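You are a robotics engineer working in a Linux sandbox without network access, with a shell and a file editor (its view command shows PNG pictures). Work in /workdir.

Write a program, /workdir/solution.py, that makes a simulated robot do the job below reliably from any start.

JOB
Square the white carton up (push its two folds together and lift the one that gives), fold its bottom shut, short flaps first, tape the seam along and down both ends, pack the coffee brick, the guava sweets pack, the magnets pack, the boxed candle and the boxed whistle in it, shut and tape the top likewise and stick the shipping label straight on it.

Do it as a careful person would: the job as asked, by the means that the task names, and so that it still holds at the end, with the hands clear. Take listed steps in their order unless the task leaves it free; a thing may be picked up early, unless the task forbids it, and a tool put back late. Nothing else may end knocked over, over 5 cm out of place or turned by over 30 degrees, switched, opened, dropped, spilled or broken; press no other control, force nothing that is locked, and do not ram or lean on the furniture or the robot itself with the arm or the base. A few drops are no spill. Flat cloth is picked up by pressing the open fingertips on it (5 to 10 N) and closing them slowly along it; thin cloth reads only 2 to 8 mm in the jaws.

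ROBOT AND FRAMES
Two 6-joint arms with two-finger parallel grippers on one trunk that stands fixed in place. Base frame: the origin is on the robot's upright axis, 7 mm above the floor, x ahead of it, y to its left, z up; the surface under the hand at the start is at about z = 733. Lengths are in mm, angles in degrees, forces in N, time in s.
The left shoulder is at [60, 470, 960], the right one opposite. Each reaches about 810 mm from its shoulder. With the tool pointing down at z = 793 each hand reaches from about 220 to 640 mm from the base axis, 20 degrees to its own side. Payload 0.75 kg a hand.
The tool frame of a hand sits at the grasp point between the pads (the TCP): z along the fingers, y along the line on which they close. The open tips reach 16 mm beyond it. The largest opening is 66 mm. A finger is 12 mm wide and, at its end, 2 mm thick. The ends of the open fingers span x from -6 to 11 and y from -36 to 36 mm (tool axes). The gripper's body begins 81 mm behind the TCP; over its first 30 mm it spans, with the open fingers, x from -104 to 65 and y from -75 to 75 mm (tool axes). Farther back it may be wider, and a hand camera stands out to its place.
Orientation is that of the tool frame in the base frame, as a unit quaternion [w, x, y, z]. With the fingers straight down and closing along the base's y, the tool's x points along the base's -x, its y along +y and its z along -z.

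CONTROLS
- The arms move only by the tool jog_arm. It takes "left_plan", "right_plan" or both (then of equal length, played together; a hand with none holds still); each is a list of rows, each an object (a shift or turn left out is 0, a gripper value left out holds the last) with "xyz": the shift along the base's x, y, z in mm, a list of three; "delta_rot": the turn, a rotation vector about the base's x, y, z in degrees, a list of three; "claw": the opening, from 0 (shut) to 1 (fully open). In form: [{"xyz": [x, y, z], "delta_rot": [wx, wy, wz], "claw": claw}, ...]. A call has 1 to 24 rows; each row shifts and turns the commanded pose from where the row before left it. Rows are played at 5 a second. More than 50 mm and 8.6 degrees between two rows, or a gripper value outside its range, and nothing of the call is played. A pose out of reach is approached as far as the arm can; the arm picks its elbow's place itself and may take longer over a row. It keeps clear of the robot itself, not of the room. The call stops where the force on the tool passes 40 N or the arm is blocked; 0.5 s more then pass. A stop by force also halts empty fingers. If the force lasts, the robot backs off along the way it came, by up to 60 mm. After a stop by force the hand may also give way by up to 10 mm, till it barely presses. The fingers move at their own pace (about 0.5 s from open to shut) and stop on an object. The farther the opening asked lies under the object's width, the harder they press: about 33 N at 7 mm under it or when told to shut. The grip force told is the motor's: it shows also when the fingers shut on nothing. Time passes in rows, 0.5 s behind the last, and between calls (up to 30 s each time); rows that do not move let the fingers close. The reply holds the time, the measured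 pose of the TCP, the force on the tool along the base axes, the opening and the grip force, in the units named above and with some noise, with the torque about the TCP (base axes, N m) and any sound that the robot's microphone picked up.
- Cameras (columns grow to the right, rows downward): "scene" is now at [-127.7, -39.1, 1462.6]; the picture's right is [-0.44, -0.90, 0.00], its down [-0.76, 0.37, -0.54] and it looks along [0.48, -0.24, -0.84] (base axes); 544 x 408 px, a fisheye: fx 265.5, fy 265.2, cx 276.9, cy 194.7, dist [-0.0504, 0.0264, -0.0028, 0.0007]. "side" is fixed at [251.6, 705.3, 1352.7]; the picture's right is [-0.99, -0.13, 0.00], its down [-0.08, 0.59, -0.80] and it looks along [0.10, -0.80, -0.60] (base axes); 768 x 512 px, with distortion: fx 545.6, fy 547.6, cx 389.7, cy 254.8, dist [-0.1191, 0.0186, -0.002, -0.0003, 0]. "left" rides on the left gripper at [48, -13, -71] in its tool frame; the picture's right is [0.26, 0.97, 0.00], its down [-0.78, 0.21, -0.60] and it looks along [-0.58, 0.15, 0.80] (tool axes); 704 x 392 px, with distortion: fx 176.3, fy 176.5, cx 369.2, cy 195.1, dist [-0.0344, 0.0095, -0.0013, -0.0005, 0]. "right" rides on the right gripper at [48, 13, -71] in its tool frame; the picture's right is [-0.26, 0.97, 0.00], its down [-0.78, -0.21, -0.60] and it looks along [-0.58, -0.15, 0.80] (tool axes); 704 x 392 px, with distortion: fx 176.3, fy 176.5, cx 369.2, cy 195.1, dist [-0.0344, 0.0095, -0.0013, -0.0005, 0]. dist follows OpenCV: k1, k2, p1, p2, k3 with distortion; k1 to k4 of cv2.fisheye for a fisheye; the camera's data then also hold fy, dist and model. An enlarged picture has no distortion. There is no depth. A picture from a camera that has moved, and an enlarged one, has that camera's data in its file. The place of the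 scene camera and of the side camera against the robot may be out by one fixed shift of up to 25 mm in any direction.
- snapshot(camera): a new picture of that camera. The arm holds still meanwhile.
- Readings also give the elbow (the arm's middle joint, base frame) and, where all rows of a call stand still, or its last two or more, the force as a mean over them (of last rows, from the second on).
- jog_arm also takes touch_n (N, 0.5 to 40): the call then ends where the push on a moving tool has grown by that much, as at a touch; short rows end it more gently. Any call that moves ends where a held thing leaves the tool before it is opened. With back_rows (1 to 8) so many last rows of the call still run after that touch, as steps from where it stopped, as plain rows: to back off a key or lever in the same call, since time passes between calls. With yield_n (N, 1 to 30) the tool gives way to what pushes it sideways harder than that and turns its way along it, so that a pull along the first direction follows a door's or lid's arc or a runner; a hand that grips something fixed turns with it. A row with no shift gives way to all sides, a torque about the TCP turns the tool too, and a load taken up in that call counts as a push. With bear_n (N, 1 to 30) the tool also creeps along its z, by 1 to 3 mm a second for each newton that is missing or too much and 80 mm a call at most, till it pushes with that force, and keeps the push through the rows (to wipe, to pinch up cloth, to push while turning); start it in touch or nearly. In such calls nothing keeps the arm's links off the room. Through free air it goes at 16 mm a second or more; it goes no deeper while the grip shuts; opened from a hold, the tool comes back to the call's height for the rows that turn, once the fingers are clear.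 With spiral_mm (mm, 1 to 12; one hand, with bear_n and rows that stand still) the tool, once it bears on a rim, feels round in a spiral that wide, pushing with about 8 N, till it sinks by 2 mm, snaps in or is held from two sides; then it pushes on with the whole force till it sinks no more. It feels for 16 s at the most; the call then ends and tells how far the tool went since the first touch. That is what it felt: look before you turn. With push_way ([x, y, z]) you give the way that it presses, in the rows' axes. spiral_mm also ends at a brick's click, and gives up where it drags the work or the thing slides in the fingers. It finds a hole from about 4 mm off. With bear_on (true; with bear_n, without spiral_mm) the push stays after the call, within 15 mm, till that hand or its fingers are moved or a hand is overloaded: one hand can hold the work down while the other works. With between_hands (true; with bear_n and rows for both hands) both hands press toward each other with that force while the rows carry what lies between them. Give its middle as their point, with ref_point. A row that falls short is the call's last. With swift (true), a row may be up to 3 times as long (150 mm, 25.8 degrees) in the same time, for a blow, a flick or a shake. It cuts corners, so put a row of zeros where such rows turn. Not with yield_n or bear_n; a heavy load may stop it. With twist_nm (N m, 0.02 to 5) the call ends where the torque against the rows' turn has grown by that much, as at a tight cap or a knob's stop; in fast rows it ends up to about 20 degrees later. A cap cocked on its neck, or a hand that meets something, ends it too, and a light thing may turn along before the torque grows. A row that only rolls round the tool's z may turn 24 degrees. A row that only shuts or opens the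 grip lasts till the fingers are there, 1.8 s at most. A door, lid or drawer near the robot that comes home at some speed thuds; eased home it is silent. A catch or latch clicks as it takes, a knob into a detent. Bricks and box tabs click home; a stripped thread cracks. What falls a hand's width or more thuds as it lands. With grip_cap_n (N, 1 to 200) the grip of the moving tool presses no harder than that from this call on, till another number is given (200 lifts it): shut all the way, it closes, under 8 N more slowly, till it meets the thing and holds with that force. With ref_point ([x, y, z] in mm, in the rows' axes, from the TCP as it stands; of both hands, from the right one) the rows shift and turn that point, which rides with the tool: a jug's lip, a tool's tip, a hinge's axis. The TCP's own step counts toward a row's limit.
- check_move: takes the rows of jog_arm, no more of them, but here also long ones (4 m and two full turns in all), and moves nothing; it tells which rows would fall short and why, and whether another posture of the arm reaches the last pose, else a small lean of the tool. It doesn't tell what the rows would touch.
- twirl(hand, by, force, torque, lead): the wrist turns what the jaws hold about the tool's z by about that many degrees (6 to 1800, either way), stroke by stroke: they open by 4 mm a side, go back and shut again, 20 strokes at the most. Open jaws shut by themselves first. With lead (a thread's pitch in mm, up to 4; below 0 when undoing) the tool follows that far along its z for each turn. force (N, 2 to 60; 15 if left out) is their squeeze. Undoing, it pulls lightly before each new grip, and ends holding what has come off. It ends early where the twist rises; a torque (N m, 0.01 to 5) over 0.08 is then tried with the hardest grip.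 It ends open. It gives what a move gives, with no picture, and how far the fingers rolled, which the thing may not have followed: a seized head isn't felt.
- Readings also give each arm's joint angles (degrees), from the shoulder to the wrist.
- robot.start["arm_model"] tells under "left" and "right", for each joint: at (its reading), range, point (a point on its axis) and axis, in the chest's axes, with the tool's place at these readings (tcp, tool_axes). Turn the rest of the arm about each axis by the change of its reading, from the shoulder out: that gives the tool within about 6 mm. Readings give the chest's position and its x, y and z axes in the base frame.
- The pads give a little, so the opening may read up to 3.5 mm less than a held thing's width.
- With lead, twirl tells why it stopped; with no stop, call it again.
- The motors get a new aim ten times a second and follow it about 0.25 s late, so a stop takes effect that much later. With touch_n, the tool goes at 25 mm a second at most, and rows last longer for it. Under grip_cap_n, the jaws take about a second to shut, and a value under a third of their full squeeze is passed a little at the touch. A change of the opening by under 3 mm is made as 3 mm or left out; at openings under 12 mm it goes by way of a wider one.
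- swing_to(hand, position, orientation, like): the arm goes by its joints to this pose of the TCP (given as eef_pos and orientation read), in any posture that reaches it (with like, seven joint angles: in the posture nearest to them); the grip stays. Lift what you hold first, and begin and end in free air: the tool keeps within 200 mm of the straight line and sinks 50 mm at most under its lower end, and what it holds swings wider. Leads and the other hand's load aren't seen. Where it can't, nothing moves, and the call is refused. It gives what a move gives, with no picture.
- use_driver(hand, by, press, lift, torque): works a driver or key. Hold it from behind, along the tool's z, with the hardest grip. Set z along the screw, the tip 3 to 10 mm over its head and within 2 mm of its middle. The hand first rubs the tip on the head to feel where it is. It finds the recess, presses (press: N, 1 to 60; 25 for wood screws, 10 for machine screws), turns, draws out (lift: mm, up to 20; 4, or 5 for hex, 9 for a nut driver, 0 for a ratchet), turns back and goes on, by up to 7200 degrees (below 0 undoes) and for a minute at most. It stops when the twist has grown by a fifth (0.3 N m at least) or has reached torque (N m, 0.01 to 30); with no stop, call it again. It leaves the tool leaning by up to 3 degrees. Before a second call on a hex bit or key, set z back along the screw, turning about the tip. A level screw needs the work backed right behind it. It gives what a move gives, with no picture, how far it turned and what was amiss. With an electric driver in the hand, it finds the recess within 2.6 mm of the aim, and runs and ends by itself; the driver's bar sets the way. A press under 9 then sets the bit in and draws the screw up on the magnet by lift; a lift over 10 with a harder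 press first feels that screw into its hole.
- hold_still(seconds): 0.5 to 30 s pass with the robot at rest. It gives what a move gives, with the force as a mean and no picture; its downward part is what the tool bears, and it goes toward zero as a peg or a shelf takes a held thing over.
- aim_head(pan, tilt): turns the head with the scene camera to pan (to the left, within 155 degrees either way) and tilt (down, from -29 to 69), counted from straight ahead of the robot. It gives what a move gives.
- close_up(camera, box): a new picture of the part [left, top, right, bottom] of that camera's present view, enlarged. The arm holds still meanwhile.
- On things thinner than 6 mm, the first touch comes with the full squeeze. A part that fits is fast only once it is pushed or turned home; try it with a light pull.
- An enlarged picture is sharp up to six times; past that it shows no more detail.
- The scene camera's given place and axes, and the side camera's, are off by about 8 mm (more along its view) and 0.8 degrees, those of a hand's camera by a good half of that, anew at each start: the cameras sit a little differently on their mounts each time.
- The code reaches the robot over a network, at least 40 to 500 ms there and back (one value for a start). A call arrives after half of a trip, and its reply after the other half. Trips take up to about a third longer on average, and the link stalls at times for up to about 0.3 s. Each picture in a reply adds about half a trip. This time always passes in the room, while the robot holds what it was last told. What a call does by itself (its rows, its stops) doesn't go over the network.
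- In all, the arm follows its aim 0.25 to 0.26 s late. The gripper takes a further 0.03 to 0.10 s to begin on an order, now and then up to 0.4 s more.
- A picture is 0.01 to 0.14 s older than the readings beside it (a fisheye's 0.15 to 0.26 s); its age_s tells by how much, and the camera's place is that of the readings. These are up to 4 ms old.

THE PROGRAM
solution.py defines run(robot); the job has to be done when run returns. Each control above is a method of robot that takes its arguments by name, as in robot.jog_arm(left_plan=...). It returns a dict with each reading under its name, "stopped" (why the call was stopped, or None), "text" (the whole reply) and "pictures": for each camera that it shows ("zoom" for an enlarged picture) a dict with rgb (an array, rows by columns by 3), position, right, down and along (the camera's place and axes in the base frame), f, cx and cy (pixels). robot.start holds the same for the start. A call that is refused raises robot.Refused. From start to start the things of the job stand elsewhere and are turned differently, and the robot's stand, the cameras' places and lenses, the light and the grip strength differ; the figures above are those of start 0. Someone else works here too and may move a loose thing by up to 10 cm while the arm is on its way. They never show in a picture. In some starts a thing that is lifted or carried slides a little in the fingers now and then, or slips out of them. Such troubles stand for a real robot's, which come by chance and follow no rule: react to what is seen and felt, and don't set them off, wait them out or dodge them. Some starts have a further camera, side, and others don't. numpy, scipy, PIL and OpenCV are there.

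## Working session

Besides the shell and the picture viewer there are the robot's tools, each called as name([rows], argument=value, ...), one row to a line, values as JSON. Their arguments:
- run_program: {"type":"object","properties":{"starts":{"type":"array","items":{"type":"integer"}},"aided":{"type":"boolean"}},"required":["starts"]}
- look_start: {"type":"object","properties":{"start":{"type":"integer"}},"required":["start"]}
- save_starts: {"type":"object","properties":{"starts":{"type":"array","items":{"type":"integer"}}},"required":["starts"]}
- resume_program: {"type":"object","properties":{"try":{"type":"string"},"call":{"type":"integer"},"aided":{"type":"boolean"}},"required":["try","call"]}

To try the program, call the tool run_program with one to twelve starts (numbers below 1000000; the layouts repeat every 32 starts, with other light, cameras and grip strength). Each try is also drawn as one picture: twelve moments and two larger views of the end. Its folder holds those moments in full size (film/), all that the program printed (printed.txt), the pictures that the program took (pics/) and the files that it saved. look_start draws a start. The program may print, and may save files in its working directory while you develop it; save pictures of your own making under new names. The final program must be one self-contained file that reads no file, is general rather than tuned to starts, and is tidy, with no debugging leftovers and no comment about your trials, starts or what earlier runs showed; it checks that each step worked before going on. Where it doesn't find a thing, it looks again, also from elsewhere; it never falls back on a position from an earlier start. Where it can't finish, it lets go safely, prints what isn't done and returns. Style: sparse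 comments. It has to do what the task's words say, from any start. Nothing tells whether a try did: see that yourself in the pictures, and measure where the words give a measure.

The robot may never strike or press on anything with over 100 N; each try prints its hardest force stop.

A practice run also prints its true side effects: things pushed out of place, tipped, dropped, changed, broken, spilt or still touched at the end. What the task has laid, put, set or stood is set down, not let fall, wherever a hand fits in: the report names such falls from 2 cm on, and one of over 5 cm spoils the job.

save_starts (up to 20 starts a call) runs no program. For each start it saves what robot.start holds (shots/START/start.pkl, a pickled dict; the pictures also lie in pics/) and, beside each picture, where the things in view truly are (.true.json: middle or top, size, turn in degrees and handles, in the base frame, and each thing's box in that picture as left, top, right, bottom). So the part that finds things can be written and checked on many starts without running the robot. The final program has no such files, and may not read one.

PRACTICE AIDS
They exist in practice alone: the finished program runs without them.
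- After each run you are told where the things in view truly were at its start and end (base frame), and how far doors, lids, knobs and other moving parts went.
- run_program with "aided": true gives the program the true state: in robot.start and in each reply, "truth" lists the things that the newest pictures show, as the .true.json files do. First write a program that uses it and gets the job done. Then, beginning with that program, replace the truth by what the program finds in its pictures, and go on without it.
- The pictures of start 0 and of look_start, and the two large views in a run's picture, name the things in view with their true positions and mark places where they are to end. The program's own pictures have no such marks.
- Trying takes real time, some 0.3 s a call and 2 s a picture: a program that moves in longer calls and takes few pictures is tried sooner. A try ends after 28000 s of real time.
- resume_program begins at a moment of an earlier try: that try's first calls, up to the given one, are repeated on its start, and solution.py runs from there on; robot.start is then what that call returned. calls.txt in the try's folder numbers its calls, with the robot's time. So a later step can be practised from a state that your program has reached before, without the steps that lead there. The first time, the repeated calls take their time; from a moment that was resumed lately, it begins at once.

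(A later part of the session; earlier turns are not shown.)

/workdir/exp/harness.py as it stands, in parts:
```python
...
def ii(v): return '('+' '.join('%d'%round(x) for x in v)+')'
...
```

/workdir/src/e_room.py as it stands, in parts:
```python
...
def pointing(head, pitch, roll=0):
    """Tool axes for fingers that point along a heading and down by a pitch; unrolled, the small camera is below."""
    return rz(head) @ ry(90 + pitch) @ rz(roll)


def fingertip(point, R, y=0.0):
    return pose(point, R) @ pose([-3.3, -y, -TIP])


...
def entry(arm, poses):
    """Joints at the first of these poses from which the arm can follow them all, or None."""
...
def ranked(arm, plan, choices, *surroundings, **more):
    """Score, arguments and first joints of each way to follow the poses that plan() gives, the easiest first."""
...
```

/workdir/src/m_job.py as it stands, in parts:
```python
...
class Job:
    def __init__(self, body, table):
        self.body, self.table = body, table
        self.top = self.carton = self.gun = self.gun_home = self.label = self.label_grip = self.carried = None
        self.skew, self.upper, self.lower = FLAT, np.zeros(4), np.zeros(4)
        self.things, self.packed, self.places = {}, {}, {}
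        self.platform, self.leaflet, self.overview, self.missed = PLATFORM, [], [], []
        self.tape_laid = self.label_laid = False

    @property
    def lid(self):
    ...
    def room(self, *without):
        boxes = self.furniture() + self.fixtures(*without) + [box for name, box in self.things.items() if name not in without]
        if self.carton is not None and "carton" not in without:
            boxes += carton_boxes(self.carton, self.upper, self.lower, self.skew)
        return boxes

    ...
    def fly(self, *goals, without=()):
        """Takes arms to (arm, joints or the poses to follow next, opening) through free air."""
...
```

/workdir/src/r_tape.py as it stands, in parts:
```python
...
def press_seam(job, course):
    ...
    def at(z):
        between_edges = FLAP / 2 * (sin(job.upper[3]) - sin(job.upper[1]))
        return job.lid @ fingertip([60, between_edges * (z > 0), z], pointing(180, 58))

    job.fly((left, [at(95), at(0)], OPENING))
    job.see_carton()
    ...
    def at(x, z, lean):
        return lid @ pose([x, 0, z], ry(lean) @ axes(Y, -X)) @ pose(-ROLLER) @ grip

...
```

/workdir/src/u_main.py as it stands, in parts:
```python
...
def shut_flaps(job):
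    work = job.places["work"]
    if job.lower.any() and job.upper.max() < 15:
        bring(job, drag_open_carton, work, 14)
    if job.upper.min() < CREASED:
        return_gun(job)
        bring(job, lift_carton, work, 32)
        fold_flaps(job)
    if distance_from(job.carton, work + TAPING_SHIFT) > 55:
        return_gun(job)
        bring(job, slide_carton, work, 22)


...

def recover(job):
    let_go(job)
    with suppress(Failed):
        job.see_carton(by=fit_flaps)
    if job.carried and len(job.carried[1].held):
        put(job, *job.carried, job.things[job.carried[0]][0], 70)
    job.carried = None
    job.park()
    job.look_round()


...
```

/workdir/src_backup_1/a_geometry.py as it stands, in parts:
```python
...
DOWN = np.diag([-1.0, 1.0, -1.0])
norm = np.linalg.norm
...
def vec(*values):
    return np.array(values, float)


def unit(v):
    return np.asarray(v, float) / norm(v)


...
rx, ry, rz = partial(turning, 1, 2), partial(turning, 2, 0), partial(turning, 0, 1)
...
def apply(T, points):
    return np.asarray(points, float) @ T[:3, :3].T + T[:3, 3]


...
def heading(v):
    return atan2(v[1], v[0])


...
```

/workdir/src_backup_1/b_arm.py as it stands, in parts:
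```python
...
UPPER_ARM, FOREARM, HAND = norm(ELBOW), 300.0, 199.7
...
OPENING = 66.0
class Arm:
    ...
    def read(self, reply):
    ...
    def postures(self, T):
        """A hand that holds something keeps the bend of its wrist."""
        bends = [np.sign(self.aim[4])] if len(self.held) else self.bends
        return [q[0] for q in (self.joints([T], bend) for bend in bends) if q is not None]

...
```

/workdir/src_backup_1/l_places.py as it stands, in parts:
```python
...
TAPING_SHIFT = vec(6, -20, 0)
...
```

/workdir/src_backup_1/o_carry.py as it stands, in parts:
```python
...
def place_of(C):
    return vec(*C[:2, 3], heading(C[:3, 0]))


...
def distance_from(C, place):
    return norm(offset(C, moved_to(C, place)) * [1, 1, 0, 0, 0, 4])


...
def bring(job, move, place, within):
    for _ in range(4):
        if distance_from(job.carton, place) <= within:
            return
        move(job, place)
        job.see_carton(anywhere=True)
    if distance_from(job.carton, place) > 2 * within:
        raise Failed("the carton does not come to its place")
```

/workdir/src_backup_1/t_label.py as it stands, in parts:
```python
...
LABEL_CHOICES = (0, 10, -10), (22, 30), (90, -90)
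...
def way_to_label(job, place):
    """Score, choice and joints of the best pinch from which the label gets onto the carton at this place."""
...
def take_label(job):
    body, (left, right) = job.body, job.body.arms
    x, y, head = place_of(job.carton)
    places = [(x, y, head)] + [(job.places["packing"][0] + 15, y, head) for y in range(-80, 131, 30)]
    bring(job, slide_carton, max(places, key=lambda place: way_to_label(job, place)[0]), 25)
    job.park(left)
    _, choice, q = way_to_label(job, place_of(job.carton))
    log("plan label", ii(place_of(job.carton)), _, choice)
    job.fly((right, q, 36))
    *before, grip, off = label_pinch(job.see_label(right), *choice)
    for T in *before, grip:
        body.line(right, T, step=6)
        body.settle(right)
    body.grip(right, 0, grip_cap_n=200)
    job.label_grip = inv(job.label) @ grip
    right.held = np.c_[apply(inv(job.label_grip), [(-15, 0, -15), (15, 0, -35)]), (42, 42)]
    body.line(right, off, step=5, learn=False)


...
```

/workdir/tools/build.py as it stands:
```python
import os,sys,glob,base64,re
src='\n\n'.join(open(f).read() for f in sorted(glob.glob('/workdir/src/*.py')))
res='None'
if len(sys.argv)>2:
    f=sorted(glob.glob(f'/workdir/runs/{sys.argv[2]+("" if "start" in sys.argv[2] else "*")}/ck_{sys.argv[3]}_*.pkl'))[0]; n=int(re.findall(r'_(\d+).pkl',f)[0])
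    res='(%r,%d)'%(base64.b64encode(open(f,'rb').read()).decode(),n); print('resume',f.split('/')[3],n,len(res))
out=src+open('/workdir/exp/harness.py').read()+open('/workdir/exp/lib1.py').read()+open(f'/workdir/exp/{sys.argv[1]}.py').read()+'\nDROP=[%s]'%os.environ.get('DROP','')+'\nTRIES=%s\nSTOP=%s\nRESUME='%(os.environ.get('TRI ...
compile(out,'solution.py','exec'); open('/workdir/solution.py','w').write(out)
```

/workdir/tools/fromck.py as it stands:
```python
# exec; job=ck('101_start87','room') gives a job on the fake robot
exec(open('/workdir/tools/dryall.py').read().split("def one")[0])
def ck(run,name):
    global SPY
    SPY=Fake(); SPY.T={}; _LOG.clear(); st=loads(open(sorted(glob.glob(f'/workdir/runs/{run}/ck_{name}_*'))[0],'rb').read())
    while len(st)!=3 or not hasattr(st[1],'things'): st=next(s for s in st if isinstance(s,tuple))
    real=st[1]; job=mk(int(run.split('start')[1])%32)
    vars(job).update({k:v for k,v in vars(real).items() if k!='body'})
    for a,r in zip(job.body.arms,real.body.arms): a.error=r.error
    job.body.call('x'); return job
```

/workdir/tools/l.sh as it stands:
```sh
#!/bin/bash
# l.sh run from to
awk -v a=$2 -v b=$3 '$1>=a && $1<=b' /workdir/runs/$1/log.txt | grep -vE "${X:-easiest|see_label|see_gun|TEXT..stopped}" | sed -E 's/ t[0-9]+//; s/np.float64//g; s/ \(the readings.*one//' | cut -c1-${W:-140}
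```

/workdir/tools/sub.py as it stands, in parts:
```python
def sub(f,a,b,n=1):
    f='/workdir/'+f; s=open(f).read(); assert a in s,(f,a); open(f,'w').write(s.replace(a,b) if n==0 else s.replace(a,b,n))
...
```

```bash
cd /workdir && ls runs/128_start199 | grep ck_; W=220 X='zzzz' bash tools/l.sh 128_start199 672 735; cat > /tmp/a.py <<'E'
exec(open('/workdir/tools/fromck.py').read())
job=ck('128_start199','tape2')
left,right=job.body.arms
print(job.table, place_of(job.carton), place_of(job.label), job.places)
for x in (320,336,350,365,380):
    print(x,[round(way_to_label(job,(x,y,112))[0]) for y in range(-170,131,30)])
print([(round(s),c,ii(q)) for s,c,q in ranked(right, partial(label_pinch, job.label), LABEL_CHOICES, job.room('carton','label'), 36)])
E
python3 /tmp/a.py
```

```text
ck_flip_311.pkl
ck_fold1_194.pkl
ck_fold2_536.pkl
ck_pack_483.pkl
ck_room_95.pkl
ck_square_141.pkl
ck_stand_156.pkl
ck_survey_45.pkl
ck_tape1_287.pkl
ck_tape2_680.pkl
673 see_gun 114/121 (1 0 -0; 1.0)
673 easiest left (0, -25) 14.29 (49 12 109 47 38 -77) 
673 easiest right (0, -25) 12.58 (-8 1 124 -136 -67 63) 
676 see_carton 56/73 at (338 -167 111) err (1 -1 0 1) skew -0 (89 88 89 88) W88 B[90 90? 90? 90?] T[90 90 90 90]
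679 tape (33 35 36 38 38 39 39 39 40 40 40 39 0 0 19 26) (28 30 31 32 34 34 36 36 35 33 29 24 0 0 48 41) (36 36 34 35 35 34 33 31 28 0 0 0 50 49 0 0)
680 CHECKPOINT tape2 real 1760
680 plan slide [('right', 10, ((350, -20, (111.32894927842804)), 0, 180, 10))]
685 see_carton 71/82 at (338 -167 111) err (0 -1 0 0) skew -1 (90 90 90 90) W88 B[90? 90? 90? 90] T[90 90 90 90]
694 see_carton 72/81 at (346 -17 112) err (0 0 0 0) skew -2 (90 90 90 90) W88 B[90? 90? 90 90?] T[90 90 90 90]
694 plan label (346 -17 112) -99 None
694 TROUBLE the right arm does not reach stick_label:2754>take_label:2629>fly:1344
698 see_carton 70/83 at (346 -17 112) err (0 0 0 0) skew -2 (90 90 90 90) W88 B[90? 90? 90 90?] T[90 90 90 90]
701 see_carton 75/84 at (346 -17 112) err (2 25 0 0) skew -2 (90 90 90 90) W88? B[90? 90? 90? 90?] T[90? 90? 90? 90?]
702 see_label 34/34 (-1 -0 1; -0.3)
703 see_gun 114/121 (1 0 -0; 1.0)
703 plan label (346 -17 112) -99 None
703 TROUBLE the right arm does not reach stick_label:2754>take_label:2629>fly:1344
705 see_carton 73/84 at (346 -17 112) err (2 25 0 0) skew -1 (90 90 90 90) W88? B[90? 90? 90? 90?] T[90? 90? 90? 90?]
706 see_carton 72/84 at (346 -17 112) err (2 24 0 0) skew -2 (90 90 90 90) W88? B[90? 90? 90? 90?] T[90? 90? 90? 90?]
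707 see_label 34/34 (-1 -0 1; -0.3)
708 see_gun 114/121 (1 -0 -0; 1.0)
708 plan label (346 -17 112) -99 None
708 TROUBLE the right arm does not reach stick_label:2754>take_label:2629>fly:1344
710 see_carton 75/84 at (346 -17 112) err (2 25 0 0) skew -2 (90 90 90 90) W88? B[90? 90? 90? 90?] T[90? 90? 90? 90?]
711 see_carton 75/84 at (346 -17 112) err (2 25 0 0) skew -1 (90 90 90 90) W88? B[90? 90? 90? 90?] T[90? 90? 90? 90?]
712 see_label 34/34 (-1 -0 1; -0.3)
713 see_gun 114/121 (1 0 -0; 1.0)
713 plan label (346 -17 112) -99 None
713 TROUBLE the right arm does not reach stick_label:2754>take_label:2629>fly:1344
715 see_carton 73/84 at (346 -17 112) err (2 25 0 0) skew -1 (90 90 90 90) W88? B[90? 90? 90? 90?] T[90? 90? 90? 90?]
716 see_carton 73/84 at (346 -17 112) err (2 25 0 0) skew -2 (90 90 90 90) W88? B[90? 90? 90? 90?] T[90? 90? 90? 90?]
717 see_label 34/34 (-1 -0 1; -0.3)
718 see_gun 113/121 (1 0 -0; 1.0)
718 plan label (346 -17 112) -99 None
718 TROUBLE the right arm does not reach stick_label:2754>take_label:2629>fly:1344
720 see_carton 71/83 at (346 -17 112) err (2 24 0 0) skew -2 (90 90 90 90) W88? B[90? 90? 90? 90?] T[90? 90? 90? 90?]
721 see_carton 71/83 at (346 -17 112) err (2 25 0 0) skew -2 (90 90 90 90) W88? B[90? 90? 90? 90?] T[90? 90? 90? 90?]
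722 see_label 34/34 (-1 -0 1; -0.3)
723 see_gun 115/121 (1 -0 -0; 1.0)
723 plan label (346 -17 112) -99 None
723 TROUBLE the right arm does not reach stick_label:2754>take_label:2629>fly:1344
725 see_carton 74/84 at (346 -17 112) err (2 25 0 0) skew -2 (90 90 90 90) W88? B[90? 90? 90? 90?] T[90? 90? 90? 90?]
726 see_carton 75/84 at (346 -17 112) err (2 25 0 0) skew -1 (90 90 90 90) W88? B[90? 90? 90? 90?] T[90? 90? 90? 90?]
727 see_label 34/34 (-2 -0 1; -0.2)
728 see_gun 113/121 (1 -0 -0; 1.0)
728 plan label (346 -17 112) -99 None
728 TROUBLE the right arm does not reach stick_label:2754>take_label:2629>fly:1344
730 see_carton 75/84 at (346 -17 112) err (2 25 0 0) skew -1 (90 90 90 90) W88? B[90? 90? 90? 90?] T[90? 90? 90? 90?]
731 see_carton 75/84 at (346 -17 112) err (2 25 0 0) skew -1 (90 90 90 90) W88? B[90? 90? 90? 90?] T[90? 90? 90? 90?]
732 see_label 34/34 (-2 -0 1; -0.2)
733 see_gun 114/121 (1 0 -0; 1.0)
734 GAVE UP Failed('the right arm does not reach') main:3017>attempt:2805>stick_label:2754>take_label:2629>fly:1344
734 END real 1848
748.1967287654674 [ 338.26 -166.64  111.33] [ 539.36 -239.89   -7.51] {'squaring': (366, 0, 78), 'work': (315, -110, 112.28571428571429), 'packing': (335, 15.0, 97)}
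320 [-99, -99, -22, 2, -99, -99, -99, -99, 10, 9, 9]
336 [-99, -99, -20, -3, -99, -99, -99, 10, 10, 9, 9]
350 [-99, -99, -20, -8, 7, 11, 10, 10, 10, 9, 9]
365 [-99, -99, -20, -14, 7, 11, 10, 10, 10, 9, 9]
380 [-99, -99, -20, -16, 7, 10, 10, 10, 10, 9, 9]
[(14, (-10, 30, -90), '(54 32 115 -88 56 52)'), (14, (0, 30, -90), '(52 29 122 -101 50 57)'), (14, (-10, 22, -90), '(56 36 115 -94 63 59)'), (14, (0, 22, -90), '(54 33 123 -108 59 66)'), (14, (10, 30, -90), '(49 27 128 -118 45 64)'), (13, (10, 22, -90), '(50 31 129 -124 56 73)'), (13, (-10, 30, 90), '(54 31 117 -88 55 -127)'), (13, (-10, 22, 90), '(56 36 117 -94 63 -120)'), (13, (0, 30, 90), '(51 29 124 -103 50 -122)'), (13, (0, 22, 90), '(53 33 124 -109 59 -113)'), (13, (10, 30, 90), '(48 26 129 -120 45 -115)'), (13, (10, 22, 90), '(49 31 130 -125 56 -106)'), (10, (10, 30, 90), '(48 26 129 60 -45 65)'), (10, (0, 30, 90), '(51 29 124 77 -50 58)'), (10, (10, 22, 90), '(49 31 130 55 -56 74)'), (10, (10, 30, -90), '(49 27 128 62 -45 -116)'), (10, (0, 22, 90), '(53 33 124 71 -59 67)'), (10, (-10, 30, 90), '(54 31 117 92 -55 53)'), (10, (10, 22, -90), '(50 31 129 56 -56 -107)'), (10, (-10, 22, 90), '(56 36 117 86 -63 60)'), (10, (0, 30, -90), '(52 29 122 79 -50 -123)'), (10, (0, 22, -90), '(54 33 123 72 -59 -114)'), (10, (-10, 30, -90), '(54 32 115 92 -56 -128)'), (10, (-10, 22, -90), '(56 36 115 86 -63 -121)')]
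```

```bash
cd /workdir && cat src/s_pack.py; sed -n 135,215p src/b_arm.py
```

```text
# ---------------------------------------------------------------- packing

SLOTS = {"coffee brick": (57, -37, 0), "guava sweets pack": (-55, -37, 0), "boxed candle": (55, 40, 0),
         "boxed whistle": (-40, 40, 0), "magnets pack": (55, -37, 36)}
GENTLE_GRIP = 12


def thing_grip(size, turn, pitch, along=0, askew=0, lean=0):
    """The tool in a thing's frame. Fingers that come askew or leaning turn the thing as they close."""
    height = TIP * cos(pitch) + 8 * abs(sin(pitch)) + max(size[2] - 20, 7, 33 * abs(sin(lean)) + 2)
    return pose([along * size[0], 0, height - size[2] / 2], rz(turn + askew) @ rx(lean) @ ry(pitch) @ DOWN)


def hold_thing(arm, grip, size):
    centres = [(x * (size[0] - size[1]) / 2, 0, 0) for x in (-1, 0, 1)]
    arm.held = np.c_[apply(inv(grip), centres), [norm(size[1:]) / 2] * 3]


def slot_pose(name, size, turn, lean):
    """A thing in the carton's frame, tipped toward the middle on its inner edge so that the hand fits in."""
    row = np.sign(SLOTS[name][1])
    edge = SLOTS[name] + vec(0, -row * size[1] / 2, 1.5 * BOARD - HALF_HEIGHT + 1)
    return pose(edge, rx(row * lean)) @ pose(size * [0, row, 1] / 2, rz(turn))


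def ways_to_grip(job, arm, place, size, boxes, *choices):
    """With some reach to spare, and without the grips that have just missed."""
    def way(*hold):
        T = place @ thing_grip(size, *hold)
        return from_above(T, 70) + [shifted(T, 5 * unit((T[:3, 3] - arm.shoulder) * [1, 1, 0]))]

    return [w for w in ranked(arm, way, choices, boxes, OPENING, touching=job.furniture()[:1]) if (arm, w[1]) not in job.missed]


def ways_to_lift(job, thing, arms, boxes):
    """Lists of (arm, grip, joints over the thing), from plain grips to those for a thing at the end of the reach."""
    place, size = thing
    turns = range(0, 360, 90 if size[0] < OPENING - 5 else 180)

    def fits(arm, hold):
        q = arm.postures(place @ thing_grip(size, *hold))[0]
        return not any(hold[3:]) or gaps(*arm_spheres(arm, q, OPENING), [(place, size)]).min() > -2

    def cost(score, hold):
        return np.abs(hold[1:]) @ [1 / 15, 15, 1 / 6, 1 / 4] - min(score, 8)

    for choices in (((0, 180), range(-60, 61, 15), (0, -0.2, 0.2), [0], [0]),
                    (turns, range(-60, 61, 15), (0, -0.2, 0.2), (0, -12, 12, -24, 24), (0, -6, 6, -11, 11))):
        ways = []
        for arm in arms:
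            found = ways_to_grip(job, arm, place, size, boxes, *choices)
            found = sorted((w for w in found if w[0] > -3 and fits(arm, w[1])), key=lambda w: cost(*w[:2]))
            ways += [(arm, hold, q) for _, hold, q in found[:4]]
        yield ways


def ways_into_carton(job, name, C):
    """For each arm and pitch of the grip with which a thing goes into its slot: the score and how it lies there."""
    size, boxes = job.things[name][1], carton_boxes(C)
    walls = [job.platform] + boxes[::3] + boxes[1::3]
    ways = {}
    for arm, pitch in itertools.product(job.body.arms, range(-30, 31, 10)):
        def way(*lie):
            return from_above(C @ slot_pose(name, size, *lie) @ thing_grip(size, 0, pitch), 200 - SLOTS[name][2])
        found = ranked(arm, way, [(0, 180), (16, 19)], walls, size[1] + 8)
        if found and found[0][0] > -9:
            ways[arm, pitch] = found[0]
    return ways


def packing_plan(job, name, place, ways, boxes):
    """Score, arm, grip, joints over the thing and lie in the slot, for a thing that lies at this place."""
    plans = [(min(score - 6, fit) + 0.2 * fit, arm, grip, q, ((lie[0] + grip[0]) % 360, lie[1]))
             for (arm, pitch), (fit, lie, there) in ways.items()
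             for score, grip, q in ways_to_grip(job, arm, place, job.things[name][1], boxes, (0, 180), [pitch])
             if score > 0 and q[4] * there[4] > 0]
    return max(plans, key=lambda plan: plan[0], default=None)


def pick(job, name, arm, hold, q):
    body = job.body
    job.park(body.other(arm))
    job.fly((arm, q, OPENING))
    place, size = job.see_thing(name, arm)
    grip = thing_grip(size, *hold)
    job.missed.append((arm, hold))
    body.line(arm, shifted(place @ grip, size[2] * Z), step=15)
    body.settle(arm)
    if norm(offset(place, job.see_thing(name, arm)[0])) > 8:
        raise Failed(f"the {name} has moved")
    body.approach(arm, job.things[name][0] @ grip, step=6)
    body.settle(arm, within=6, tries=2)
    body.grip(arm, 0, grip_cap_n=GENTLE_GRIP)
    log("picked", name, arm.width, err(arm))
    if not -9 < arm.width - size[0 if hold[0] % 180 else 1] < 4 + 10 * any(hold[3:]):
        raise Failed(f"the {name} is not in the fingers")
    job.carried, job.missed = (name, arm, grip), []
    grip = thing_grip(size, *hold[:3])
    hold_thing(arm, grip, size)
    body.line(arm, shifted(arm.target, 70 * Z), step=15)
    return grip


def put(job, name, arm, grip, place, height):
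    body, size = job.body, job.things[name][1]
    job.fly((arm, from_above(place @ grip, height), None), without=[name])
    body.settle(arm, within=2.5)
    with suppress(Failed):
        seen = job.see_held(name, arm, grip)
        unturned = pose(R=grip[:3, :3] @ seen[:3, :3].T) @ seen
        grip = next((T for T in (seen, unturned) if arm.track(through([arm.target, *from_above(place @ T, height)])) is not None), grip)
    body.line(arm, *from_above(shifted(place @ grip, 25 * Z), height - 25), step=15)
    body.approach(arm, place @ grip, step=5, learn=False)
    body.grip(arm, arm.width + 9)
    arm.held, job.carried = Arm.held, None
    job.things[name] = place, size
    body.line(arm, shifted(place @ grip, height * Z), step=15)
    trace_thing(job, name, place, arm)


def free_spots(job, name, xs, ys, z, keep_free):
    """Poses for a thing outside these boxes, with room for fingers beside it and beside the others; the handiest first."""
    size = job.things[name][1]
    solid = job.room("carton", name)[2:]
    keep_free = keep_free + [(T, s + [0, 44, 0]) for other, (T, s) in job.things.items() if other != name]
    grid = list(itertools.product(np.linspace(-0.5, 0.5, 5), np.linspace(-0.5, 0.5, 5), [0]))
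    poses = np.array([pose([x, y, z + size[2] / 2], rz(turn)) for x, y, turn in itertools.product(xs, ys, range(-90, 90, 15))])

    def spread(extent):
        return (extent * grid) @ poses[:, :3, :3].swapaxes(1, 2) + poses[:, None, :3, 3]

    foot, fingers = spread(size + 12), spread(vec(40, size[1] + 50, 0))
    room = np.min([gaps(foot, 0, solid + keep_free), gaps(fingers, 0, solid), job.inland(foot) - 6], (0, 2))
    outward = poses[:, :3, 3] - job.body.left.shoulder
    scores = np.minimum(room, 12) - np.abs(wrap(heading(poses[:, :3, 0].T) - heading(outward.T), 180)) / 30 - norm(outward[:, :2] - [270, -50], axis=1) / 25
    return [poses[k] for k in np.argsort(-scores) if room[k] > 0]


def drag_thing(job, name):
    """Slides a thing that the fingers cannot get around to where they can: they press on it, or push it, also round a bend."""
    place, size = job.things[name]
    boxes = job.room(name)[1:]

    def moved(by, bend, part=1):
        return nudged(place, np.r_[rz(bend * part / 2) @ by, 0, 0, bend] * part)

    def pressing(by, _, turn, pitch, lean):
        start = fingertip(apply(place, size * Z / 2) + unit(by) * pitch / 3, rz(heading(by)) @ rx(lean) @ ry(pitch) @ rz(turn) @ DOWN)
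        return from_above(start, 50) + from_above(shifted(start, by), 50)[::-1]

    def raking(by, bend, turn, pitch, lean):
        behind = apply(place, (size / 2 - 12) * Z) - unit(by) * (np.abs(unit(by) @ place[:3, :3]) @ size / 2 + 10)
        poses = []
        for part in np.linspace(0, 1, 4):
            z = rz(heading(by)) @ rx(lean) @ ry(pitch * (1 - part / 2)) @ -Z
            tips = apply(moved(by, bend, part) @ inv(place), behind) - (part == 0) * unit(by) * (8 + pitch / 3.5)
            poses.append(fingertip(tips, axes(z, np.cross(rz(bend * part) @ by, z)) @ rz(turn)))
        return [shifted(poses[0], 50 * Z), *poses, shifted(poses[-1], 50 * Z)]

    def liftable(T):
        return next(ways_to_lift(job, (T, size), job.body.arms, boxes))

    def nearer(T):
        return np.diff([min(norm(at[:3, 3] - arm.shoulder) for arm in job.body.arms) for at in (T, place)]) > 20

    def plans(will_do):
        slants = (0, 12, 24, 33, 42, 50), range(-48, 49, 12)
        for way, opening, apart, bends, tilts in ((pressing, 30, 30, [0], ((0, -10, 10), (0, -5, 5))),
                                                  (raking, 30, 90, [0], slants), (raking, 30, 90, (-35, 35, -70, 70), slants),
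                                                  (pressing, 0, 30, [0], ((20, 28, 35, 42), (0, -10, 10)))):
            shifts = [rz(heading(place[:3, 1]) + head) @ X * length for length in (50, 80, 110) for head in range(0, 360, apart)]
            shifts.sort(key=lambda by: norm(place[:2, 3] + by[:2] - [380, place[1, 3]]) + norm(by) / 2)
            for by, bend, arm in itertools.product(shifts, bends, job.body.arms):
                if abs(bend) < norm(by) and min(distance_between((moved(by, bend, part), size), boxes) for part in (0.5, 1)) > 5:
                    ways = [w for w in ranked(arm, partial(way, by, bend), [(0, 180), *tilts], boxes, opening) if w[0] > -3]
                    if ways and will_do(moved(by, bend)):
                        _, choice, q = max(ways, key=lambda w: min(w[0], 9) - norm(w[1][1:]) / 10)
                        log("plan drag", name[:9], arm.name, ii(place[:2, 3]), way.__name__, ii(by), bend, choice)
                        yield arm, q, opening, way(by, bend, *choice), way is pressing, moved(by, bend)

    for arm, q, opening, poses, presses, goal in itertools.chain(plans(liftable), plans(nearer)):
        job.park(job.body.other(arm))
        job.fly((arm, q, opening))
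        job.body.settle(arm)
        if norm(offset(place, job.see_thing(name, arm)[0])) > 8:
            return True
        if presses:
            press_and_slide(job.body, {arm: poses}, 6)
        else:
            job.body.line(arm, *poses[1:], step=6, learn=False)
        job.things[name], job.missed = (goal, size), []
        job.see_thing(name, arm, anywhere=True)
        return True
    return False


def move_aside(job, name, C, ways, keep_free):
    """Sets a thing down outside these boxes: where it can be packed from, or else where the left hand gets it."""
    place, size = job.things[name]
    boxes = job.room(name)[1:]
    if not any(ways_to_lift(job, (place, size), job.body.arms, boxes)):
        return drag_thing(job, name)

    def nearer(T):
        return np.diff(norm([T[:3, 3], place[:3, 3]] - job.body.left.shoulder, axis=1)) > 40

    later = job.room("carton", name)[1:] + carton_boxes(C)
    carton = [(T, s + 20) for T, s in carton_boxes(job.carton, job.upper, job.lower, job.skew)]
    on_table = free_spots(job, name, range(250, 620, 15), range(-200, 560, 15), job.table, keep_free + carton)
    ready = (T for T in on_table[::len(on_table) // 150 + 1] if packing_plan(job, name, T, ways, later))
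    handy = [T for T in on_table[:60:5] if nearer(T) or distance_between((place, size), keep_free + carton) < 0]
    between_hands = partial(free_spots, job, name, range(250, 400, 30), range(-75, 91, 30))
    relays = between_hands(job.table, carton)
    if job.skew > 75:
        relays += [T for T in between_hands(job.table + 12, []) if job.over_carton(T, 45)]
    spots = [*itertools.islice(ready, 12), *handy, *filter(nearer, relays[::len(relays) // 25 + 1])]
    goals = [T @ pose(R=rz(turn)) for T in spots if norm((T - place)[:3, 3]) > 20 for turn in (0, 180)]
    for lifts in ways_to_lift(job, (place, size), job.body.arms, boxes):
        for T, (arm, hold, q) in itertools.product(goals, lifts):
            if any(score > 0 and q[4] * there[4] > 0 for score, _, there in ways_to_grip(job, arm, T, size, boxes, *[[c] for c in hold[:3]])):
                log("plan aside", name[:9], arm.name, hold, ii(place[:2, 3]), ii(T[:2, 3]))
                put(job, name, arm, pick(job, name, arm, hold, q), T, 70)
                job.see_thing(name, arm, anywhere=True)
                return True
    return False


def make_room(job):
    """Moves the things that lie in the way of the work, or that could not be got at later."""
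    C, W = [carton_pose(x, y, job.table + UPRIGHT, head) for x, y, head in (job.places["packing"], job.places["work"])]
    area = squaring_area(job, job.places["squaring"])
    area += [patch(job, job.places["work"], 300, 230), patch(job, job.places["packing"], 310, 290, (0, -10))]
    ways = {name: ways_into_carton(job, name, C) for name in SLOTS}

    def misplaced(name):
        thing, others = job.things[name], job.room("carton", name)[1:]
        return distance_between(thing, area) < 0 or not (
            any(ways_to_lift(job, thing, [job.body.left], others + carton_boxes(C)))
            or any(packing_plan(job, name, thing[0], ways_into_carton(job, name, T), others + carton_boxes(T)) for T in (C, W)))

    for _ in range(12):
        names = sorted(SLOTS, key=lambda name: norm(job.things[name][0][:3, 3] - job.carton[:3, 3]))
        if not any(misplaced(name) and move_aside(job, name, C, ways[name], area) for name in names):
            break
    log("plan left", [n for n in SLOTS if misplaced(n)])


def left_to_pack(job):
    for name, (place, size) in list(job.things.items()):
        if np.all(np.abs(apply(inv(job.carton) @ place, box_corners(size - 20))) < [HALF_LENGTH, HALF_WIDTH, HALF_HEIGHT]):
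            job.packed[name] = job.things.pop(name)
    return list(job.things)


def pack_one(job):
    """Packs the next thing that a hand can take to its slot, or else moves one to where it can."""
    names = [name for name in SLOTS if name in job.things and (not SLOTS[name][2] or "coffee brick" in job.packed)]
    ways = {name: ways_into_carton(job, name, job.carton) for name in names}
    for name in names:
        place, size = job.things[name]
        plan = packing_plan(job, name, place, ways[name], job.room(name)[1:])
        if plan:
            score, arm, hold, q, lie = plan
            log("plan", name[:9], arm.name[0], hold, round(score))
            grip = pick(job, name, arm, hold, q)
            put(job, name, arm, grip, job.see_carton() @ slot_pose(name, size, *lie), 200 - SLOTS[name][2])
            if not job.shows_colour(name, arm):
                raise Failed(f"the {name} is not in the carton")
            return True
    return any(move_aside(job, name, job.carton, ways[name], []) for name in names)
            strain += self.give(q, push[:3], push[3:])
        self.lean = np.clip(self.lean + (q + strain - self.aim - self.strain) / (0.1 if push is None else 0.2), -1, 1)
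        self.aim, self.strain = q, strain
        return self.forward(q - self.error + self.sag(q) + strain + DEAD_BAND * self.lean)

    def learn(self, gain=0.7):
        """A miss in free air tells that the commanded pose is not quite where it is taken to be, or that a joint sticks."""
        miss = gain * (self.q - self.aim)
        stuck = np.abs(self.q - self.rested) < 0.3 * np.abs(miss)
        lean = np.clip(self.lean - stuck * miss / DEAD_BAND, -1, 1)
        self.command = nudged(self.command, offset(self.target, self.forward(self.aim + miss + DEAD_BAND * (lean - self.lean))))
        self.lean, self.rested = lean, self.q


class Stroke:
    """Joints for each row of a move, with the opening (mm) and the push (force, tool point) to go with them."""

    def __init__(self, arm, joints, width=None, push=None):
        if joints is None:
            raise Failed(f"the {arm.name} arm does not reach")
        self.arm, self.joints = arm, list(joints)
        self.widths = None if width is None else np.broadcast_to(width, len(self.joints))
        self.pushes = None if push is None else np.broadcast_to(push, (len(self.joints), 6))

    def order(self, i):
        i = min(i, len(self.joints) - 1)
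        T = self.arm.order(self.joints[i], None if self.pushes is None else self.pushes[i])
        return T, None if self.widths is None else self.widths[i]


def stroke(arm, poses, width=None, push=None):
    return Stroke(arm, arm.track(poses), width, push)


def pushing(force, point=(0, 0, TIP)):
    return np.r_[force, point]


class Body:
    """The robot with its two arms and its cameras."""

    def __init__(self, robot):
        self.robot = robot
        self.left, self.right = self.arms = Arm("left", robot.start), Arm("right", robot.start)
        self.head_error, self.balance = np.zeros(6), {}
        self.views = {name: Picture(data) for name, data in robot.start["pictures"].items()}
        self.on_tool = {arm.name: inv(arm.read_pose) @ self.views[arm.name].pose for arm in self.arms}

    def other(self, arm):
        return self.right if arm is self.left else self.left

    def call(self, control, **arguments):
        try:
            reply = getattr(self.robot, control)(**arguments)
        except self.robot.Refused as refusal:
            raise Failed(f"refused: {refusal}") from refusal
        if "left_eef_pos" in reply:
            for arm in self.arms:
                arm.read(reply)
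        return reply

    def move(self, control, arms, **arguments):
        try:
            reply = self.call(control, **arguments)
            trouble = reply["stopped"] or "out of reach" * ("out of reach" in reply["text"])
        except Failed as refusal:
            trouble = str(refusal)
        if trouble:
            for arm in arms:
                arm.command, arm.aim = arm.read_pose, arm.q
            raise Failed(f"a move was {trouble}")
        return reply

    def play(self, *strokes, learn=True, **options):
        """Plays strokes together and returns the sounds heard."""
        orders, heard = [], ""
        last = [s.arm.command for s in strokes]
        for i in range(max(len(s.joints) for s in strokes)):
            goals = [s.order(i) for s in strokes]
            steps = [offset(A, B) for A, (B, _) in zip(last, goals)]
            n = int(max(max(norm(d[:3]) / 48, norm(d[3:]) / 8.4) for d in steps)) + 1
```

```bash
cd /workdir && ls runs/128_start200 | grep ck_; grep -n "TROUBLE\|plan\|magnets" runs/128_start200/log.txt | cut -c1-200 | head -50; grep -n "THINGS =" -A4 src/*.py
```

```text
ck_flip_457.pkl
ck_fold1_336.pkl
ck_room_142.pkl
ck_square_288.pkl
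ck_stand_298.pkl
ck_survey_44.pkl
ck_tape1_428.pkl
10:43 t65 see_thing 39/39 magnets p (4 0 -1; 1.3) (50 24)
12:43 t65 plan {'squaring': (416, -160, 78), 'work': (365, -140, 108.0), 'packing': (395, 51.0, 97)}
14:44 t79 plan aside boxed whi left (90, -30, 0, 0, 0) (557 35) (400 385)
21:68 t117 plan aside coffee br left (180, 0, 0, 0, 0) (375 130) (400 280)
28:86 t145 plan aside magnets p right (0, -45, -0.2, 0, 0) (656 -105) (340 -15)
29:92 t164 see_thing 59/60 magnets p (1 -0 -0; 0.6) (50 24)
31:99 t170 TROUBLE the magnets pack is not to be seen make_room:2557>move_aside:2536>pick:2403>see_thing:1475
40:116 t180 see_thing 0/32! 39/39 magnets p (0 0 -0; -1.0) (50 24)
41:116 t180 plan aside guava swe left (0, 0, 0, 0, 0) (553 209) (505 385)
48:141 t233 plan left ['magnets pack']
50:142 t246 plan slide [('left', 10, ((416, -160, 78), np.float64(170.0), 225, -10)), ('right', 12, ((416, -160, 78), np.float64(-170.0), 315, 10))]
53:149 t257 TROUBLE a move was stopped in row 3 (right hand): the force on the tool passed its limit at 45 N (the readings are from after the stop); the commanded pose is now the measured one open_car
62:164 t271 see_thing 39/39 magnets p (2 0 -0; -0.3) (50 24)
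63:164 t271 plan slide [('left', 9, ((416, -160, 78), np.float64(170.0), 225, -10)), ('right', 12, ((416, -160, 78), np.float64(-170.0), 315, 10))]
66:171 t288 TROUBLE a move was stopped in row 4 (right hand): the force on the tool passed its limit at 40 N (the readings are from after the stop); the commanded pose is now the measured one open_car
75:186 t301 see_thing 39/39 magnets p (1 0 -0; -0.7) (50 24)
76:186 t301 plan slide [('left', 9, ((416, -160, 78), np.float64(170.0), 225, -10)), ('right', 12, ((416, -160, 78), np.float64(-170.0), 315, 10))]
90:222 t367 TROUBLE the carton did not come square open_carton:2695>square_up:1641
99:237 t381 see_thing 39/39 magnets p (1 0 -0; -0.5) (50 24)
100:237 t381 plan slide [('right', 14, ((416, -160, np.float64(78.5154272958939)), 0, 315, -10))]
188:457 t855 plan coffee br l (0, 20) 3
195:486 t902 plan guava swe l (0, 20) 6
202:508 t936 plan boxed whi l (0, 20) 6
209:534 t977 plan aside boxed can left (180, 30, 0, -24, 11) (676 169) (415 385)
216:558 t1020 plan boxed can l (180, 10) 2
231:598 t1104 TROUBLE no hand can take the magnets pack to the carton fill:2749
236:609 t1134 see_thing 22/22 magnets p (1 0 -0; 0.2) (50 24)
245:627 t1186 TROUBLE no hand can take the magnets pack to the carton fill:2749
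250:638 t1219 see_thing 22/22 magnets p (1 0 0; 0.2) (50 24)
259:656 t1273 TROUBLE no hand can take the magnets pack to the carton fill:2749
264:667 t1305 see_thing 22/22 magnets p (1 0 0; 0.2) (50 24)
273:685 t1359 TROUBLE no hand can take the magnets pack to the carton fill:2749
278:696 t1393 see_thing 22/22 magnets p (1 0 -0; 0.2) (50 24)
287:714 t1449 TROUBLE no hand can take the magnets pack to the carton fill:2749
292:725 t1482 see_thing 22/22 magnets p (1 0 0; 0.2) (50 24)
301:743 t1535 TROUBLE no hand can take the magnets pack to the carton fill:2749
306:754 t1567 see_thing 22/22 magnets p (1 0 0; 0.1) (50 24)
315:772 t1620 TROUBLE no hand can take the magnets pack to the carton fill:2749
320:783 t1650 see_thing 22/22 magnets p (1 0 -0; 0.1) (50 24)
321:784 t1654 GAVE UP Failed('no hand can take the magnets pack to the carton') main:3017>attempt:2805>fill:2749
src/g_sight.py:4:THINGS = {"coffee brick": ((100, 55, 36), "red"), "guava sweets pack": ((100, 50, 30), "pink"), "boxed candle": ((85, 40, 38), "yellow"),
src/g_sight.py-5-          "boxed whistle": ((60, 45, 34), "green"), "magnets pack": ((70, 50, 24), "blue")}
src/g_sight.py-6-GUN_SOLIDS = [block((127, 20.5, 31), "red", (-88, -17, 29), 11), Solid(circle(36, 8, 54.5), 5, 54, "tape"),
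src/g_sight.py-7-              Solid([*circle(141, -52, 12.5, 10), (75, -25), (80, 0)], 5, 53, "tape"),
src/g_sight.py-8-              Solid(circle(36, 8, 37.5), 53, 54.3, "red"), Solid(circle(141, -52, 12, 10), 54, 58, "black")]
```

```bash
cd /workdir && cat > /tmp/a.py <<'E'
exec(open('/workdir/tools/fromck.py').read())
job=ck('128_start200','room')
left,right=job.body.arms
name='magnets pack'
place,size=job.things[name]
print(job.table, place_of(place), place[2,3], size, [(round(norm((place[:3,3]-a.shoulder)[:2])), round(heading(place[:3,3]-a.shoulder))) for a in job.body.arms])
boxes=job.room(name)[1:]
for arm in job.body.arms:
  u=unit((arm.shoulder-place[:3,3])*[1,1,0])
  for pitch in (42,48,54,58,62,66,70,75):
    out=[]
    for back in (0,8,14,20,26):
        T=fingertip(apply(place,size*Z/2)+u*back, rz(heading(u))@ry(pitch)@rz(0)@DOWN)
        T2=fingertip(apply(place,size*Z/2)+u*back, rz(heading(u))@ry(pitch)@rz(180)@DOWN)
        w=T[:3,3]-HAND*T[:3,2]-arm.shoulder
        qs=arm.postures(T)+arm.postures(T2)
        out.append((round(norm(w)), [ii(q) for q in qs[:1]]))
    print(arm.name,pitch,out)
E
python3 /tmp/a.py
```

```text
735.5368458036252 [709.76 -27.28  59.21] 747.4180790696206 [70. 50. 24.] [(818, -37), (786, 34)]
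left 42 [(673, []), (665, []), (659, []), (653, []), (647, [])]
left 48 [(658, []), (650, []), (644, []), (638, []), (632, [])]
left 54 [(646, []), (638, []), (632, []), (626, []), (620, [])]
left 58 [(640, []), (632, []), (626, []), (620, []), (614, [])]
left 62 [(635, []), (627, []), (621, []), (615, []), (609, [])]
left 66 [(631, []), (623, []), (617, []), (611, []), (605, [])]
left 70 [(628, []), (620, []), (614, []), (608, []), (603, [])]
left 75 [(627, []), (619, []), (613, []), (607, []), (601, [])]
right 42 [(641, []), (633, []), (627, []), (621, []), (615, [])]
right 48 [(627, []), (619, []), (613, []), (607, []), (601, [])]
right 54 [(615, []), (607, []), (601, []), (595, []), (589, [])]
right 58 [(608, []), (600, []), (594, []), (588, []), (582, [])]
right 62 [(603, []), (595, []), (589, []), (583, []), (577, [])]
right 66 [(599, []), (591, []), (585, []), (580, []), (574, [])]
right 70 [(597, []), (589, []), (583, []), (577, []), (571, [])]
right 75 [(596, []), (588, []), (582, []), (576, []), (571, [])]
```

```bash
cd /workdir && cat > /tmp/e.py <<'E'
exec(open('/workdir/tools/sub.py').read())
sub('src/r_tape.py','''pointing(180, 58))

    job.fly((left, [at(95), at(0)], OPENING))''','''pointing(180, pitch))

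    for pitch in (58, 52, 46, 40):
        if entry(left, [at(100), at(0)]) is not None:
            break
    job.fly((left, [at(95), at(0)], OPENING))''')
sub('src/t_label.py','''    x, y, head = place_of(job.carton)
    places = [(x, y, head)] + [(job.places["packing"][0] + 15, y, head) for y in range(-80, 131, 30)]
    bring(job, slide_carton, max(places, key=lambda place: way_to_label(job, place)[0]), 25)
''','''    here = place_of(job.carton)

    def outlook(place):
        ends = [here] if distance_from(job.carton, place) <= 25 else [place + vec(miss, miss, 0) for miss in (-10, 10)]
        return min(way_to_label(job, end)[0] for end in ends)

    places = [here] + [vec(job.places["packing"][0] + x, y, here[2]) for x in (15, 35) for y in range(-80, 131, 30)]
    bring(job, slide_carton, max(places, key=outlook), 25)
''')
sub('src/o_carry.py','''        if distance_from(job.carton, place) <= within:
            return
        move''','''        if distance_from(job.carton, place) <= min(within, job.leeway):
            return
        move''')
sub('src/u_main.py','''work + TAPING_SHIFT) > 55:''','''work + TAPING_SHIFT) > min(55, job.leeway):''')
sub('src/u_main.py','''        try:
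            if k:
                recover(job)''','''        job.leeway = 14 if k % 3 == 2 else np.inf  # how far off its place the carton may stay
        try:
            if k:
                recover(job)''')
sub('src/m_job.py','''        self.tape_laid = self.label_laid = False
''','''        self.tape_laid = self.label_laid = False
        self.leeway = np.inf
''')
E
python3 /tmp/e.py; cat exp/full.py; cat tools/dryall.py | head -80
```

```text
CK='survey room square stand fold1 tape1 flip pack fold2 tape2 label tidy'.split()
def main(robot,st):
    if st is None:
        b=Body(robot); job=TJob(b,calibrate(b)); k=-1
    else: b,job,k=st
    for k in range(k+1,STOP):
        try: attempt(job,list(STEPS.values())[k],TRIES)
        except Failed: give_up(job); raise
        if not k: gauge(job); log('plan',job.places)
        checkpoint(CK[k],(b,job,k))
import os; os.environ['OMP_NUM_THREADS']=os.environ['OPENBLAS_NUM_THREADS']='1'
exec(open('/workdir/tools/load.py').read()); exec(open('/workdir/tools/fake.py').read())
J=pickle.load(open('/workdir/shots/jobs.pkl','rb')); V='-v' in sys.argv
def mk(s):
    global SPY
    SPY=Fake(); SPY.T={}; _LOG.clear(); b=Body(type('R',(),{'start':start(s%32)}))
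    for a in b.arms: a.aim=PARKED
    b.call('x'); job=Job(b,0); vars(job).update(pickle.loads(pickle.dumps(J[s%32])))
    if s>31:
        r=np.random.default_rng(s); d=ST.get(s%1024,0*Z)+r.normal(size=3)*[3,3,0]; M=pose(d,rz(r.normal()*.4))
        job.table+=d[2]; job.top=(M@job.top[0],job.top[1]); job.leaflet=[(M@T,z) for T,z in job.leaflet]; job.things={n:(M@T,z) for n,(T,z) in job.things.items()}
        for k in 'carton gun gun_home label'.split(): setattr(job,k,M@getattr(job,k))
        for a in b.arms: a.error=r.normal(size=6)*[.9,.3,.5,2.5,1.4,2.3]
        b.call('x')
        for n in r.choice(list(job.things),int(os.environ.get('MOVE',0))):
            for _ in range(20):
                T,z=job.things[n]; T=nudged(T,np.r_[rz(r.uniform(0,360))@X*r.uniform(40,100),0,0,r.normal()*10])
                if distance_between((T,z),job.room(n)[2:]+[patch(job,place_of(job.carton),420,274)])>8 and job.inland(apply(T,box_corners(z))).min()>10 and T[0,3]>235 and min(norm((T[:3,3]-a.shoulder)[:2]) for a in b.arms)<720: job.things[n]=T,z; break
    choose_places(job); return job
ST=pickle.load(open('/workdir/shots/stands.pkl','rb')); ST[78]=vec(-41,-59,0)
def one(s):
    job=mk(s); t0=time.time(); out=''
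    for name,f in list(zip('survey room square stand fold1 tape1 flip pack fold2 tape2 label tidy'.split(),STEPS.values()))[1:int(os.environ.get('STOP',99))]:
        n=len(_LOG); t1=time.time()
        try: f(job)
        except Exception as e:
            fr=[x for x in traceback.extract_tb(e.__traceback__)[1:] if not isinstance(e,Failed) or x.filename[13:14]>'m']; out+=f' FAIL {name}: {e!r} '+'>'.join(f'{x.name}:{x.lineno}' for x in fr[-3:]); break
        finally:
            low=[float(re.search(r'\) (-?[\d.]+) \(',l)[1]) for l in _LOG[n:] if 'easiest' in l]; k=sum('aside' in l for l in _LOG[n:])
            if low and min(low)<-2: out+=' %s%.0f'%(name,min(low))
            if any('plan drag' in l for l in _LOG[n:]): out+=' drag'
            if os.environ.get('SHOW'): out+=''.join(' '+l.split(os.environ['SHOW'])[1].strip() for l in _LOG[n:] if os.environ['SHOW'] in l)
            if k and V: out+=f' {name}+{k}'
            if time.time()-t1>15: out+=' %s %.0fs'%(name,time.time()-t1)
    return f'{s}: {SPY.n}c'+out+''.join(l[l.index(' ['):] for l in _LOG if 'plan left' in l and '[]' not in l)+V*('\n'+str(job.places)+'\n'+'\n'.join(l for l in _LOG if 'easiest' in l or 'plan' in l))
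import re,multiprocessing
if __name__=='__main__':
    with multiprocessing.Pool(2) as P:
        for r in P.imap(one,[int(a) for a in sys.argv[1:] if a!='-v'] or range(32)): print(r,end='; ',flush=True)
```

```bash
cd /workdir && time python3 tools/dryall.py 2>&1 | tail -5; TRIES=7 python3 tools/build.py full 128_start199 tape2
```

```text
0: 502c; 1: 490c; 2: 520c; 3: 466c; 4: 446c; 5: 454c; 6: 512c; 7: 497c; 8: 548c; 9: 516c; 10: 526c; 11: 515c; 12: 526c stand-3; 13: 495c; 14: 498c; 15: 489c; 16: 514c; 17: 473c; 18: 491c; 19: 443c; 20: 453c drag; 21: 464c; 22: 482c; 23: 452c drag; 24: 509c; 25: 460c; 26: 458c; 27: 481c; 28: 526c pack 16s ['boxed candle']; 29: 445c; 30: 492c; 31: 491c; resume 128_start199 680 29984
real	4m40.048s
user	8m54.105s
sys	0m2.399s
```

resume_program(try="128_start199", call=680, aided=true)

```text
start 199: the program ran to its end; ended at 1451 s after 53 calls; force stops 0; side effects: none; picture: runs/129_start199/film.png
truly, at the start (base frame, mm): white carton middle [378.0, -9.0, 750.0], turned -107.0 degrees; coffee brick middle [476.0, 196.0, 766.0], turned 130.0 degrees; white carton inside top [336.0, 4.0, 837.0], turned -107.0 degrees; guava sweets pack middle [369.0, 274.0, 763.0], turned 95.0 degrees; magnets pack middle [520.0, 314.0, 760.0], turned -114.0 degrees; boxed candle middle [644.0, 247.0, 767.0], turned 12.0 degrees; boxed whistle middle [601.0, 32.0, 765.0], turned 16.0 degrees; shipping label middle [532.0, -239.0, 823.0], turned -97.0 degrees; white carton back wall middle [328.0, -172.0, 760.0], turned to 178.0 degrees (shut 90.0, open 0.0); white carton left wall middle [389.0, 24.0, 757.0], turned to 2.0 degrees (shut 90.0, open 0.0); white carton left bottom flap middle [303.0, 51.0,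 757.0], turned to 0.0 degrees (shut 90.0, open 0.0); white carton front bottom flap middle [289.0, 19.0, 750.0], turned to 0.0 degrees (shut 90.0, open 0.0); white carton back bottom flap middle [238.0, -143.0, 760.0], turned to 0.0 degrees (shut 90.0, open 0.0); white carton front top flap middle [468.0, -37.0, 750.0], turned to 0.0 degrees (shut 90.0, open 0.0); white carton left top flap middle [475.0, -3.0, 757.0], turned to 0.0 degrees (shut 90.0, open 0.0); white carton back top flap middle [417.0, -200.0, 760.0], turned to 0.0 degrees (shut 90.0, open 0.0)
truly, at the end (base frame, mm): white carton middle [436.0, 13.0, 800.0], turned -71.0 degrees; coffee brick middle [369.0, 47.0, 773.0], turned -71.0 degrees; white carton inside top [354.0, -15.0, 756.0], turned -71.0 degrees; guava sweets pack middle [405.0, -60.0, 770.0], turned -70.0 degrees; magnets pack middle [374.0, 46.0, 803.0], turned -72.0 degrees; boxed candle middle [303.0, 12.0, 774.0], turned 108.0 degrees; boxed whistle middle [335.0, -70.0, 772.0], turned 118.0 degrees; shipping label middle [318.0, -31.0, 853.0], turned 19.0 degrees; red tape gun middle [351.0, -436.0, 777.0], turned -10.0 degrees
truly, parts that move: white carton back wall turns from 90 (shut) to 0 (open) degrees: 178 at the start, 83.8 to 178 on the way, 92.2 at the end; white carton left wall turns from 90 (shut) to 0 (open) degrees: 2 at the start, 2 to 96.2 on the way, 87.8 at the end; white carton left bottom flap turns from 90 (shut) to 0 (open) degrees: 0 at the start, 0 to 94.5 on the way, 89.7 at the end; white carton front bottom flap turns from 90 (shut) to 0 (open) degrees: 0 at the start, -1.8 to 90.3 on the way, 90 at the end; white carton back bottom flap turns from 90 (shut) to 0 (open) degrees: 0 at the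 start, -1.2 to 90.3 on the way, 90 at the end; white carton front top flap turns from 90 (shut) to 0 (open) degrees: 0 at the start, -1.6 to 90.3 on the way, 90.2 at the end; white carton left top flap turns from 90 (shut) to 0 (open) degrees: 0 at the start, -0.3 to 93.6 on the way, 89.9 at the end; white carton back top flap turns from 90 (shut) to 0 (open) degrees: 0 at the start, -0.6 to 90.3 on the way, 90.2 at the end
```

```bash
cd /workdir && W=200 bash tools/l.sh 129_start199 680 800 | tail -12; TRIES=7 STOP=7 python3 tools/build.py full 128_start192 fold1
```

```text
680 plan slide [('right', 10, (((370.0), (-20.0), (111.32894927842804)), 0, 180, 10))]
685 see_carton 71/82 at (338 -167 111) err (0 -1 0 0) skew -1 (90 90 90 90) W88 B[90? 90? 90 90?] T[90 90 90 90]
694 see_carton 70/81 at (364 -18 109) err (0 0 0 0) skew -2 (90 90 90 90) W88 B[90? 90? 90 90?] T[90 90 90 90]
694 plan label (364 -18 109) 12.00 (0, 22, 90)
706 see_carton 76/87 at (363 -18 108) err (0 -1 0 0) skew -2 (90 90 90 90) W88 B[90? 90? 90? 90] T[90? 90 90 90]
710 see_held_label 29/34 grip (-59 0 6) {'name': 'shipping label', 'centre': [381.6, -188.1, 928.1], 'size': [76.0, 114.0, 0.0], 'yaw': 18.8, 'tilt': 36, 'foot_top_z': [897.0, 959.0]}
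712 laid  [ 1.4 38.9  6.9] yaw 0 tilt 0 [-0.2 13.8] tips (503 -95 236) (-43 39 9) F (0 -1 -4) (0 2 3) 0.30 {}
728 done  [-0.5 39.5 -0.1] yaw 0 tilt 0 [-0.2 -0.2] tips (-48 37 27) (-145 39 81) F (0 1 -4) (-1 0 -4) 8.50 {}
730 see_stuck_label 35/25 (-1 40 1) 0.15 (-0 -0 1; -0.2)
731 CHECKPOINT label real 156
733 CHECKPOINT tidy real 158
733 END real 158
resume 128_start192 167 29936
```

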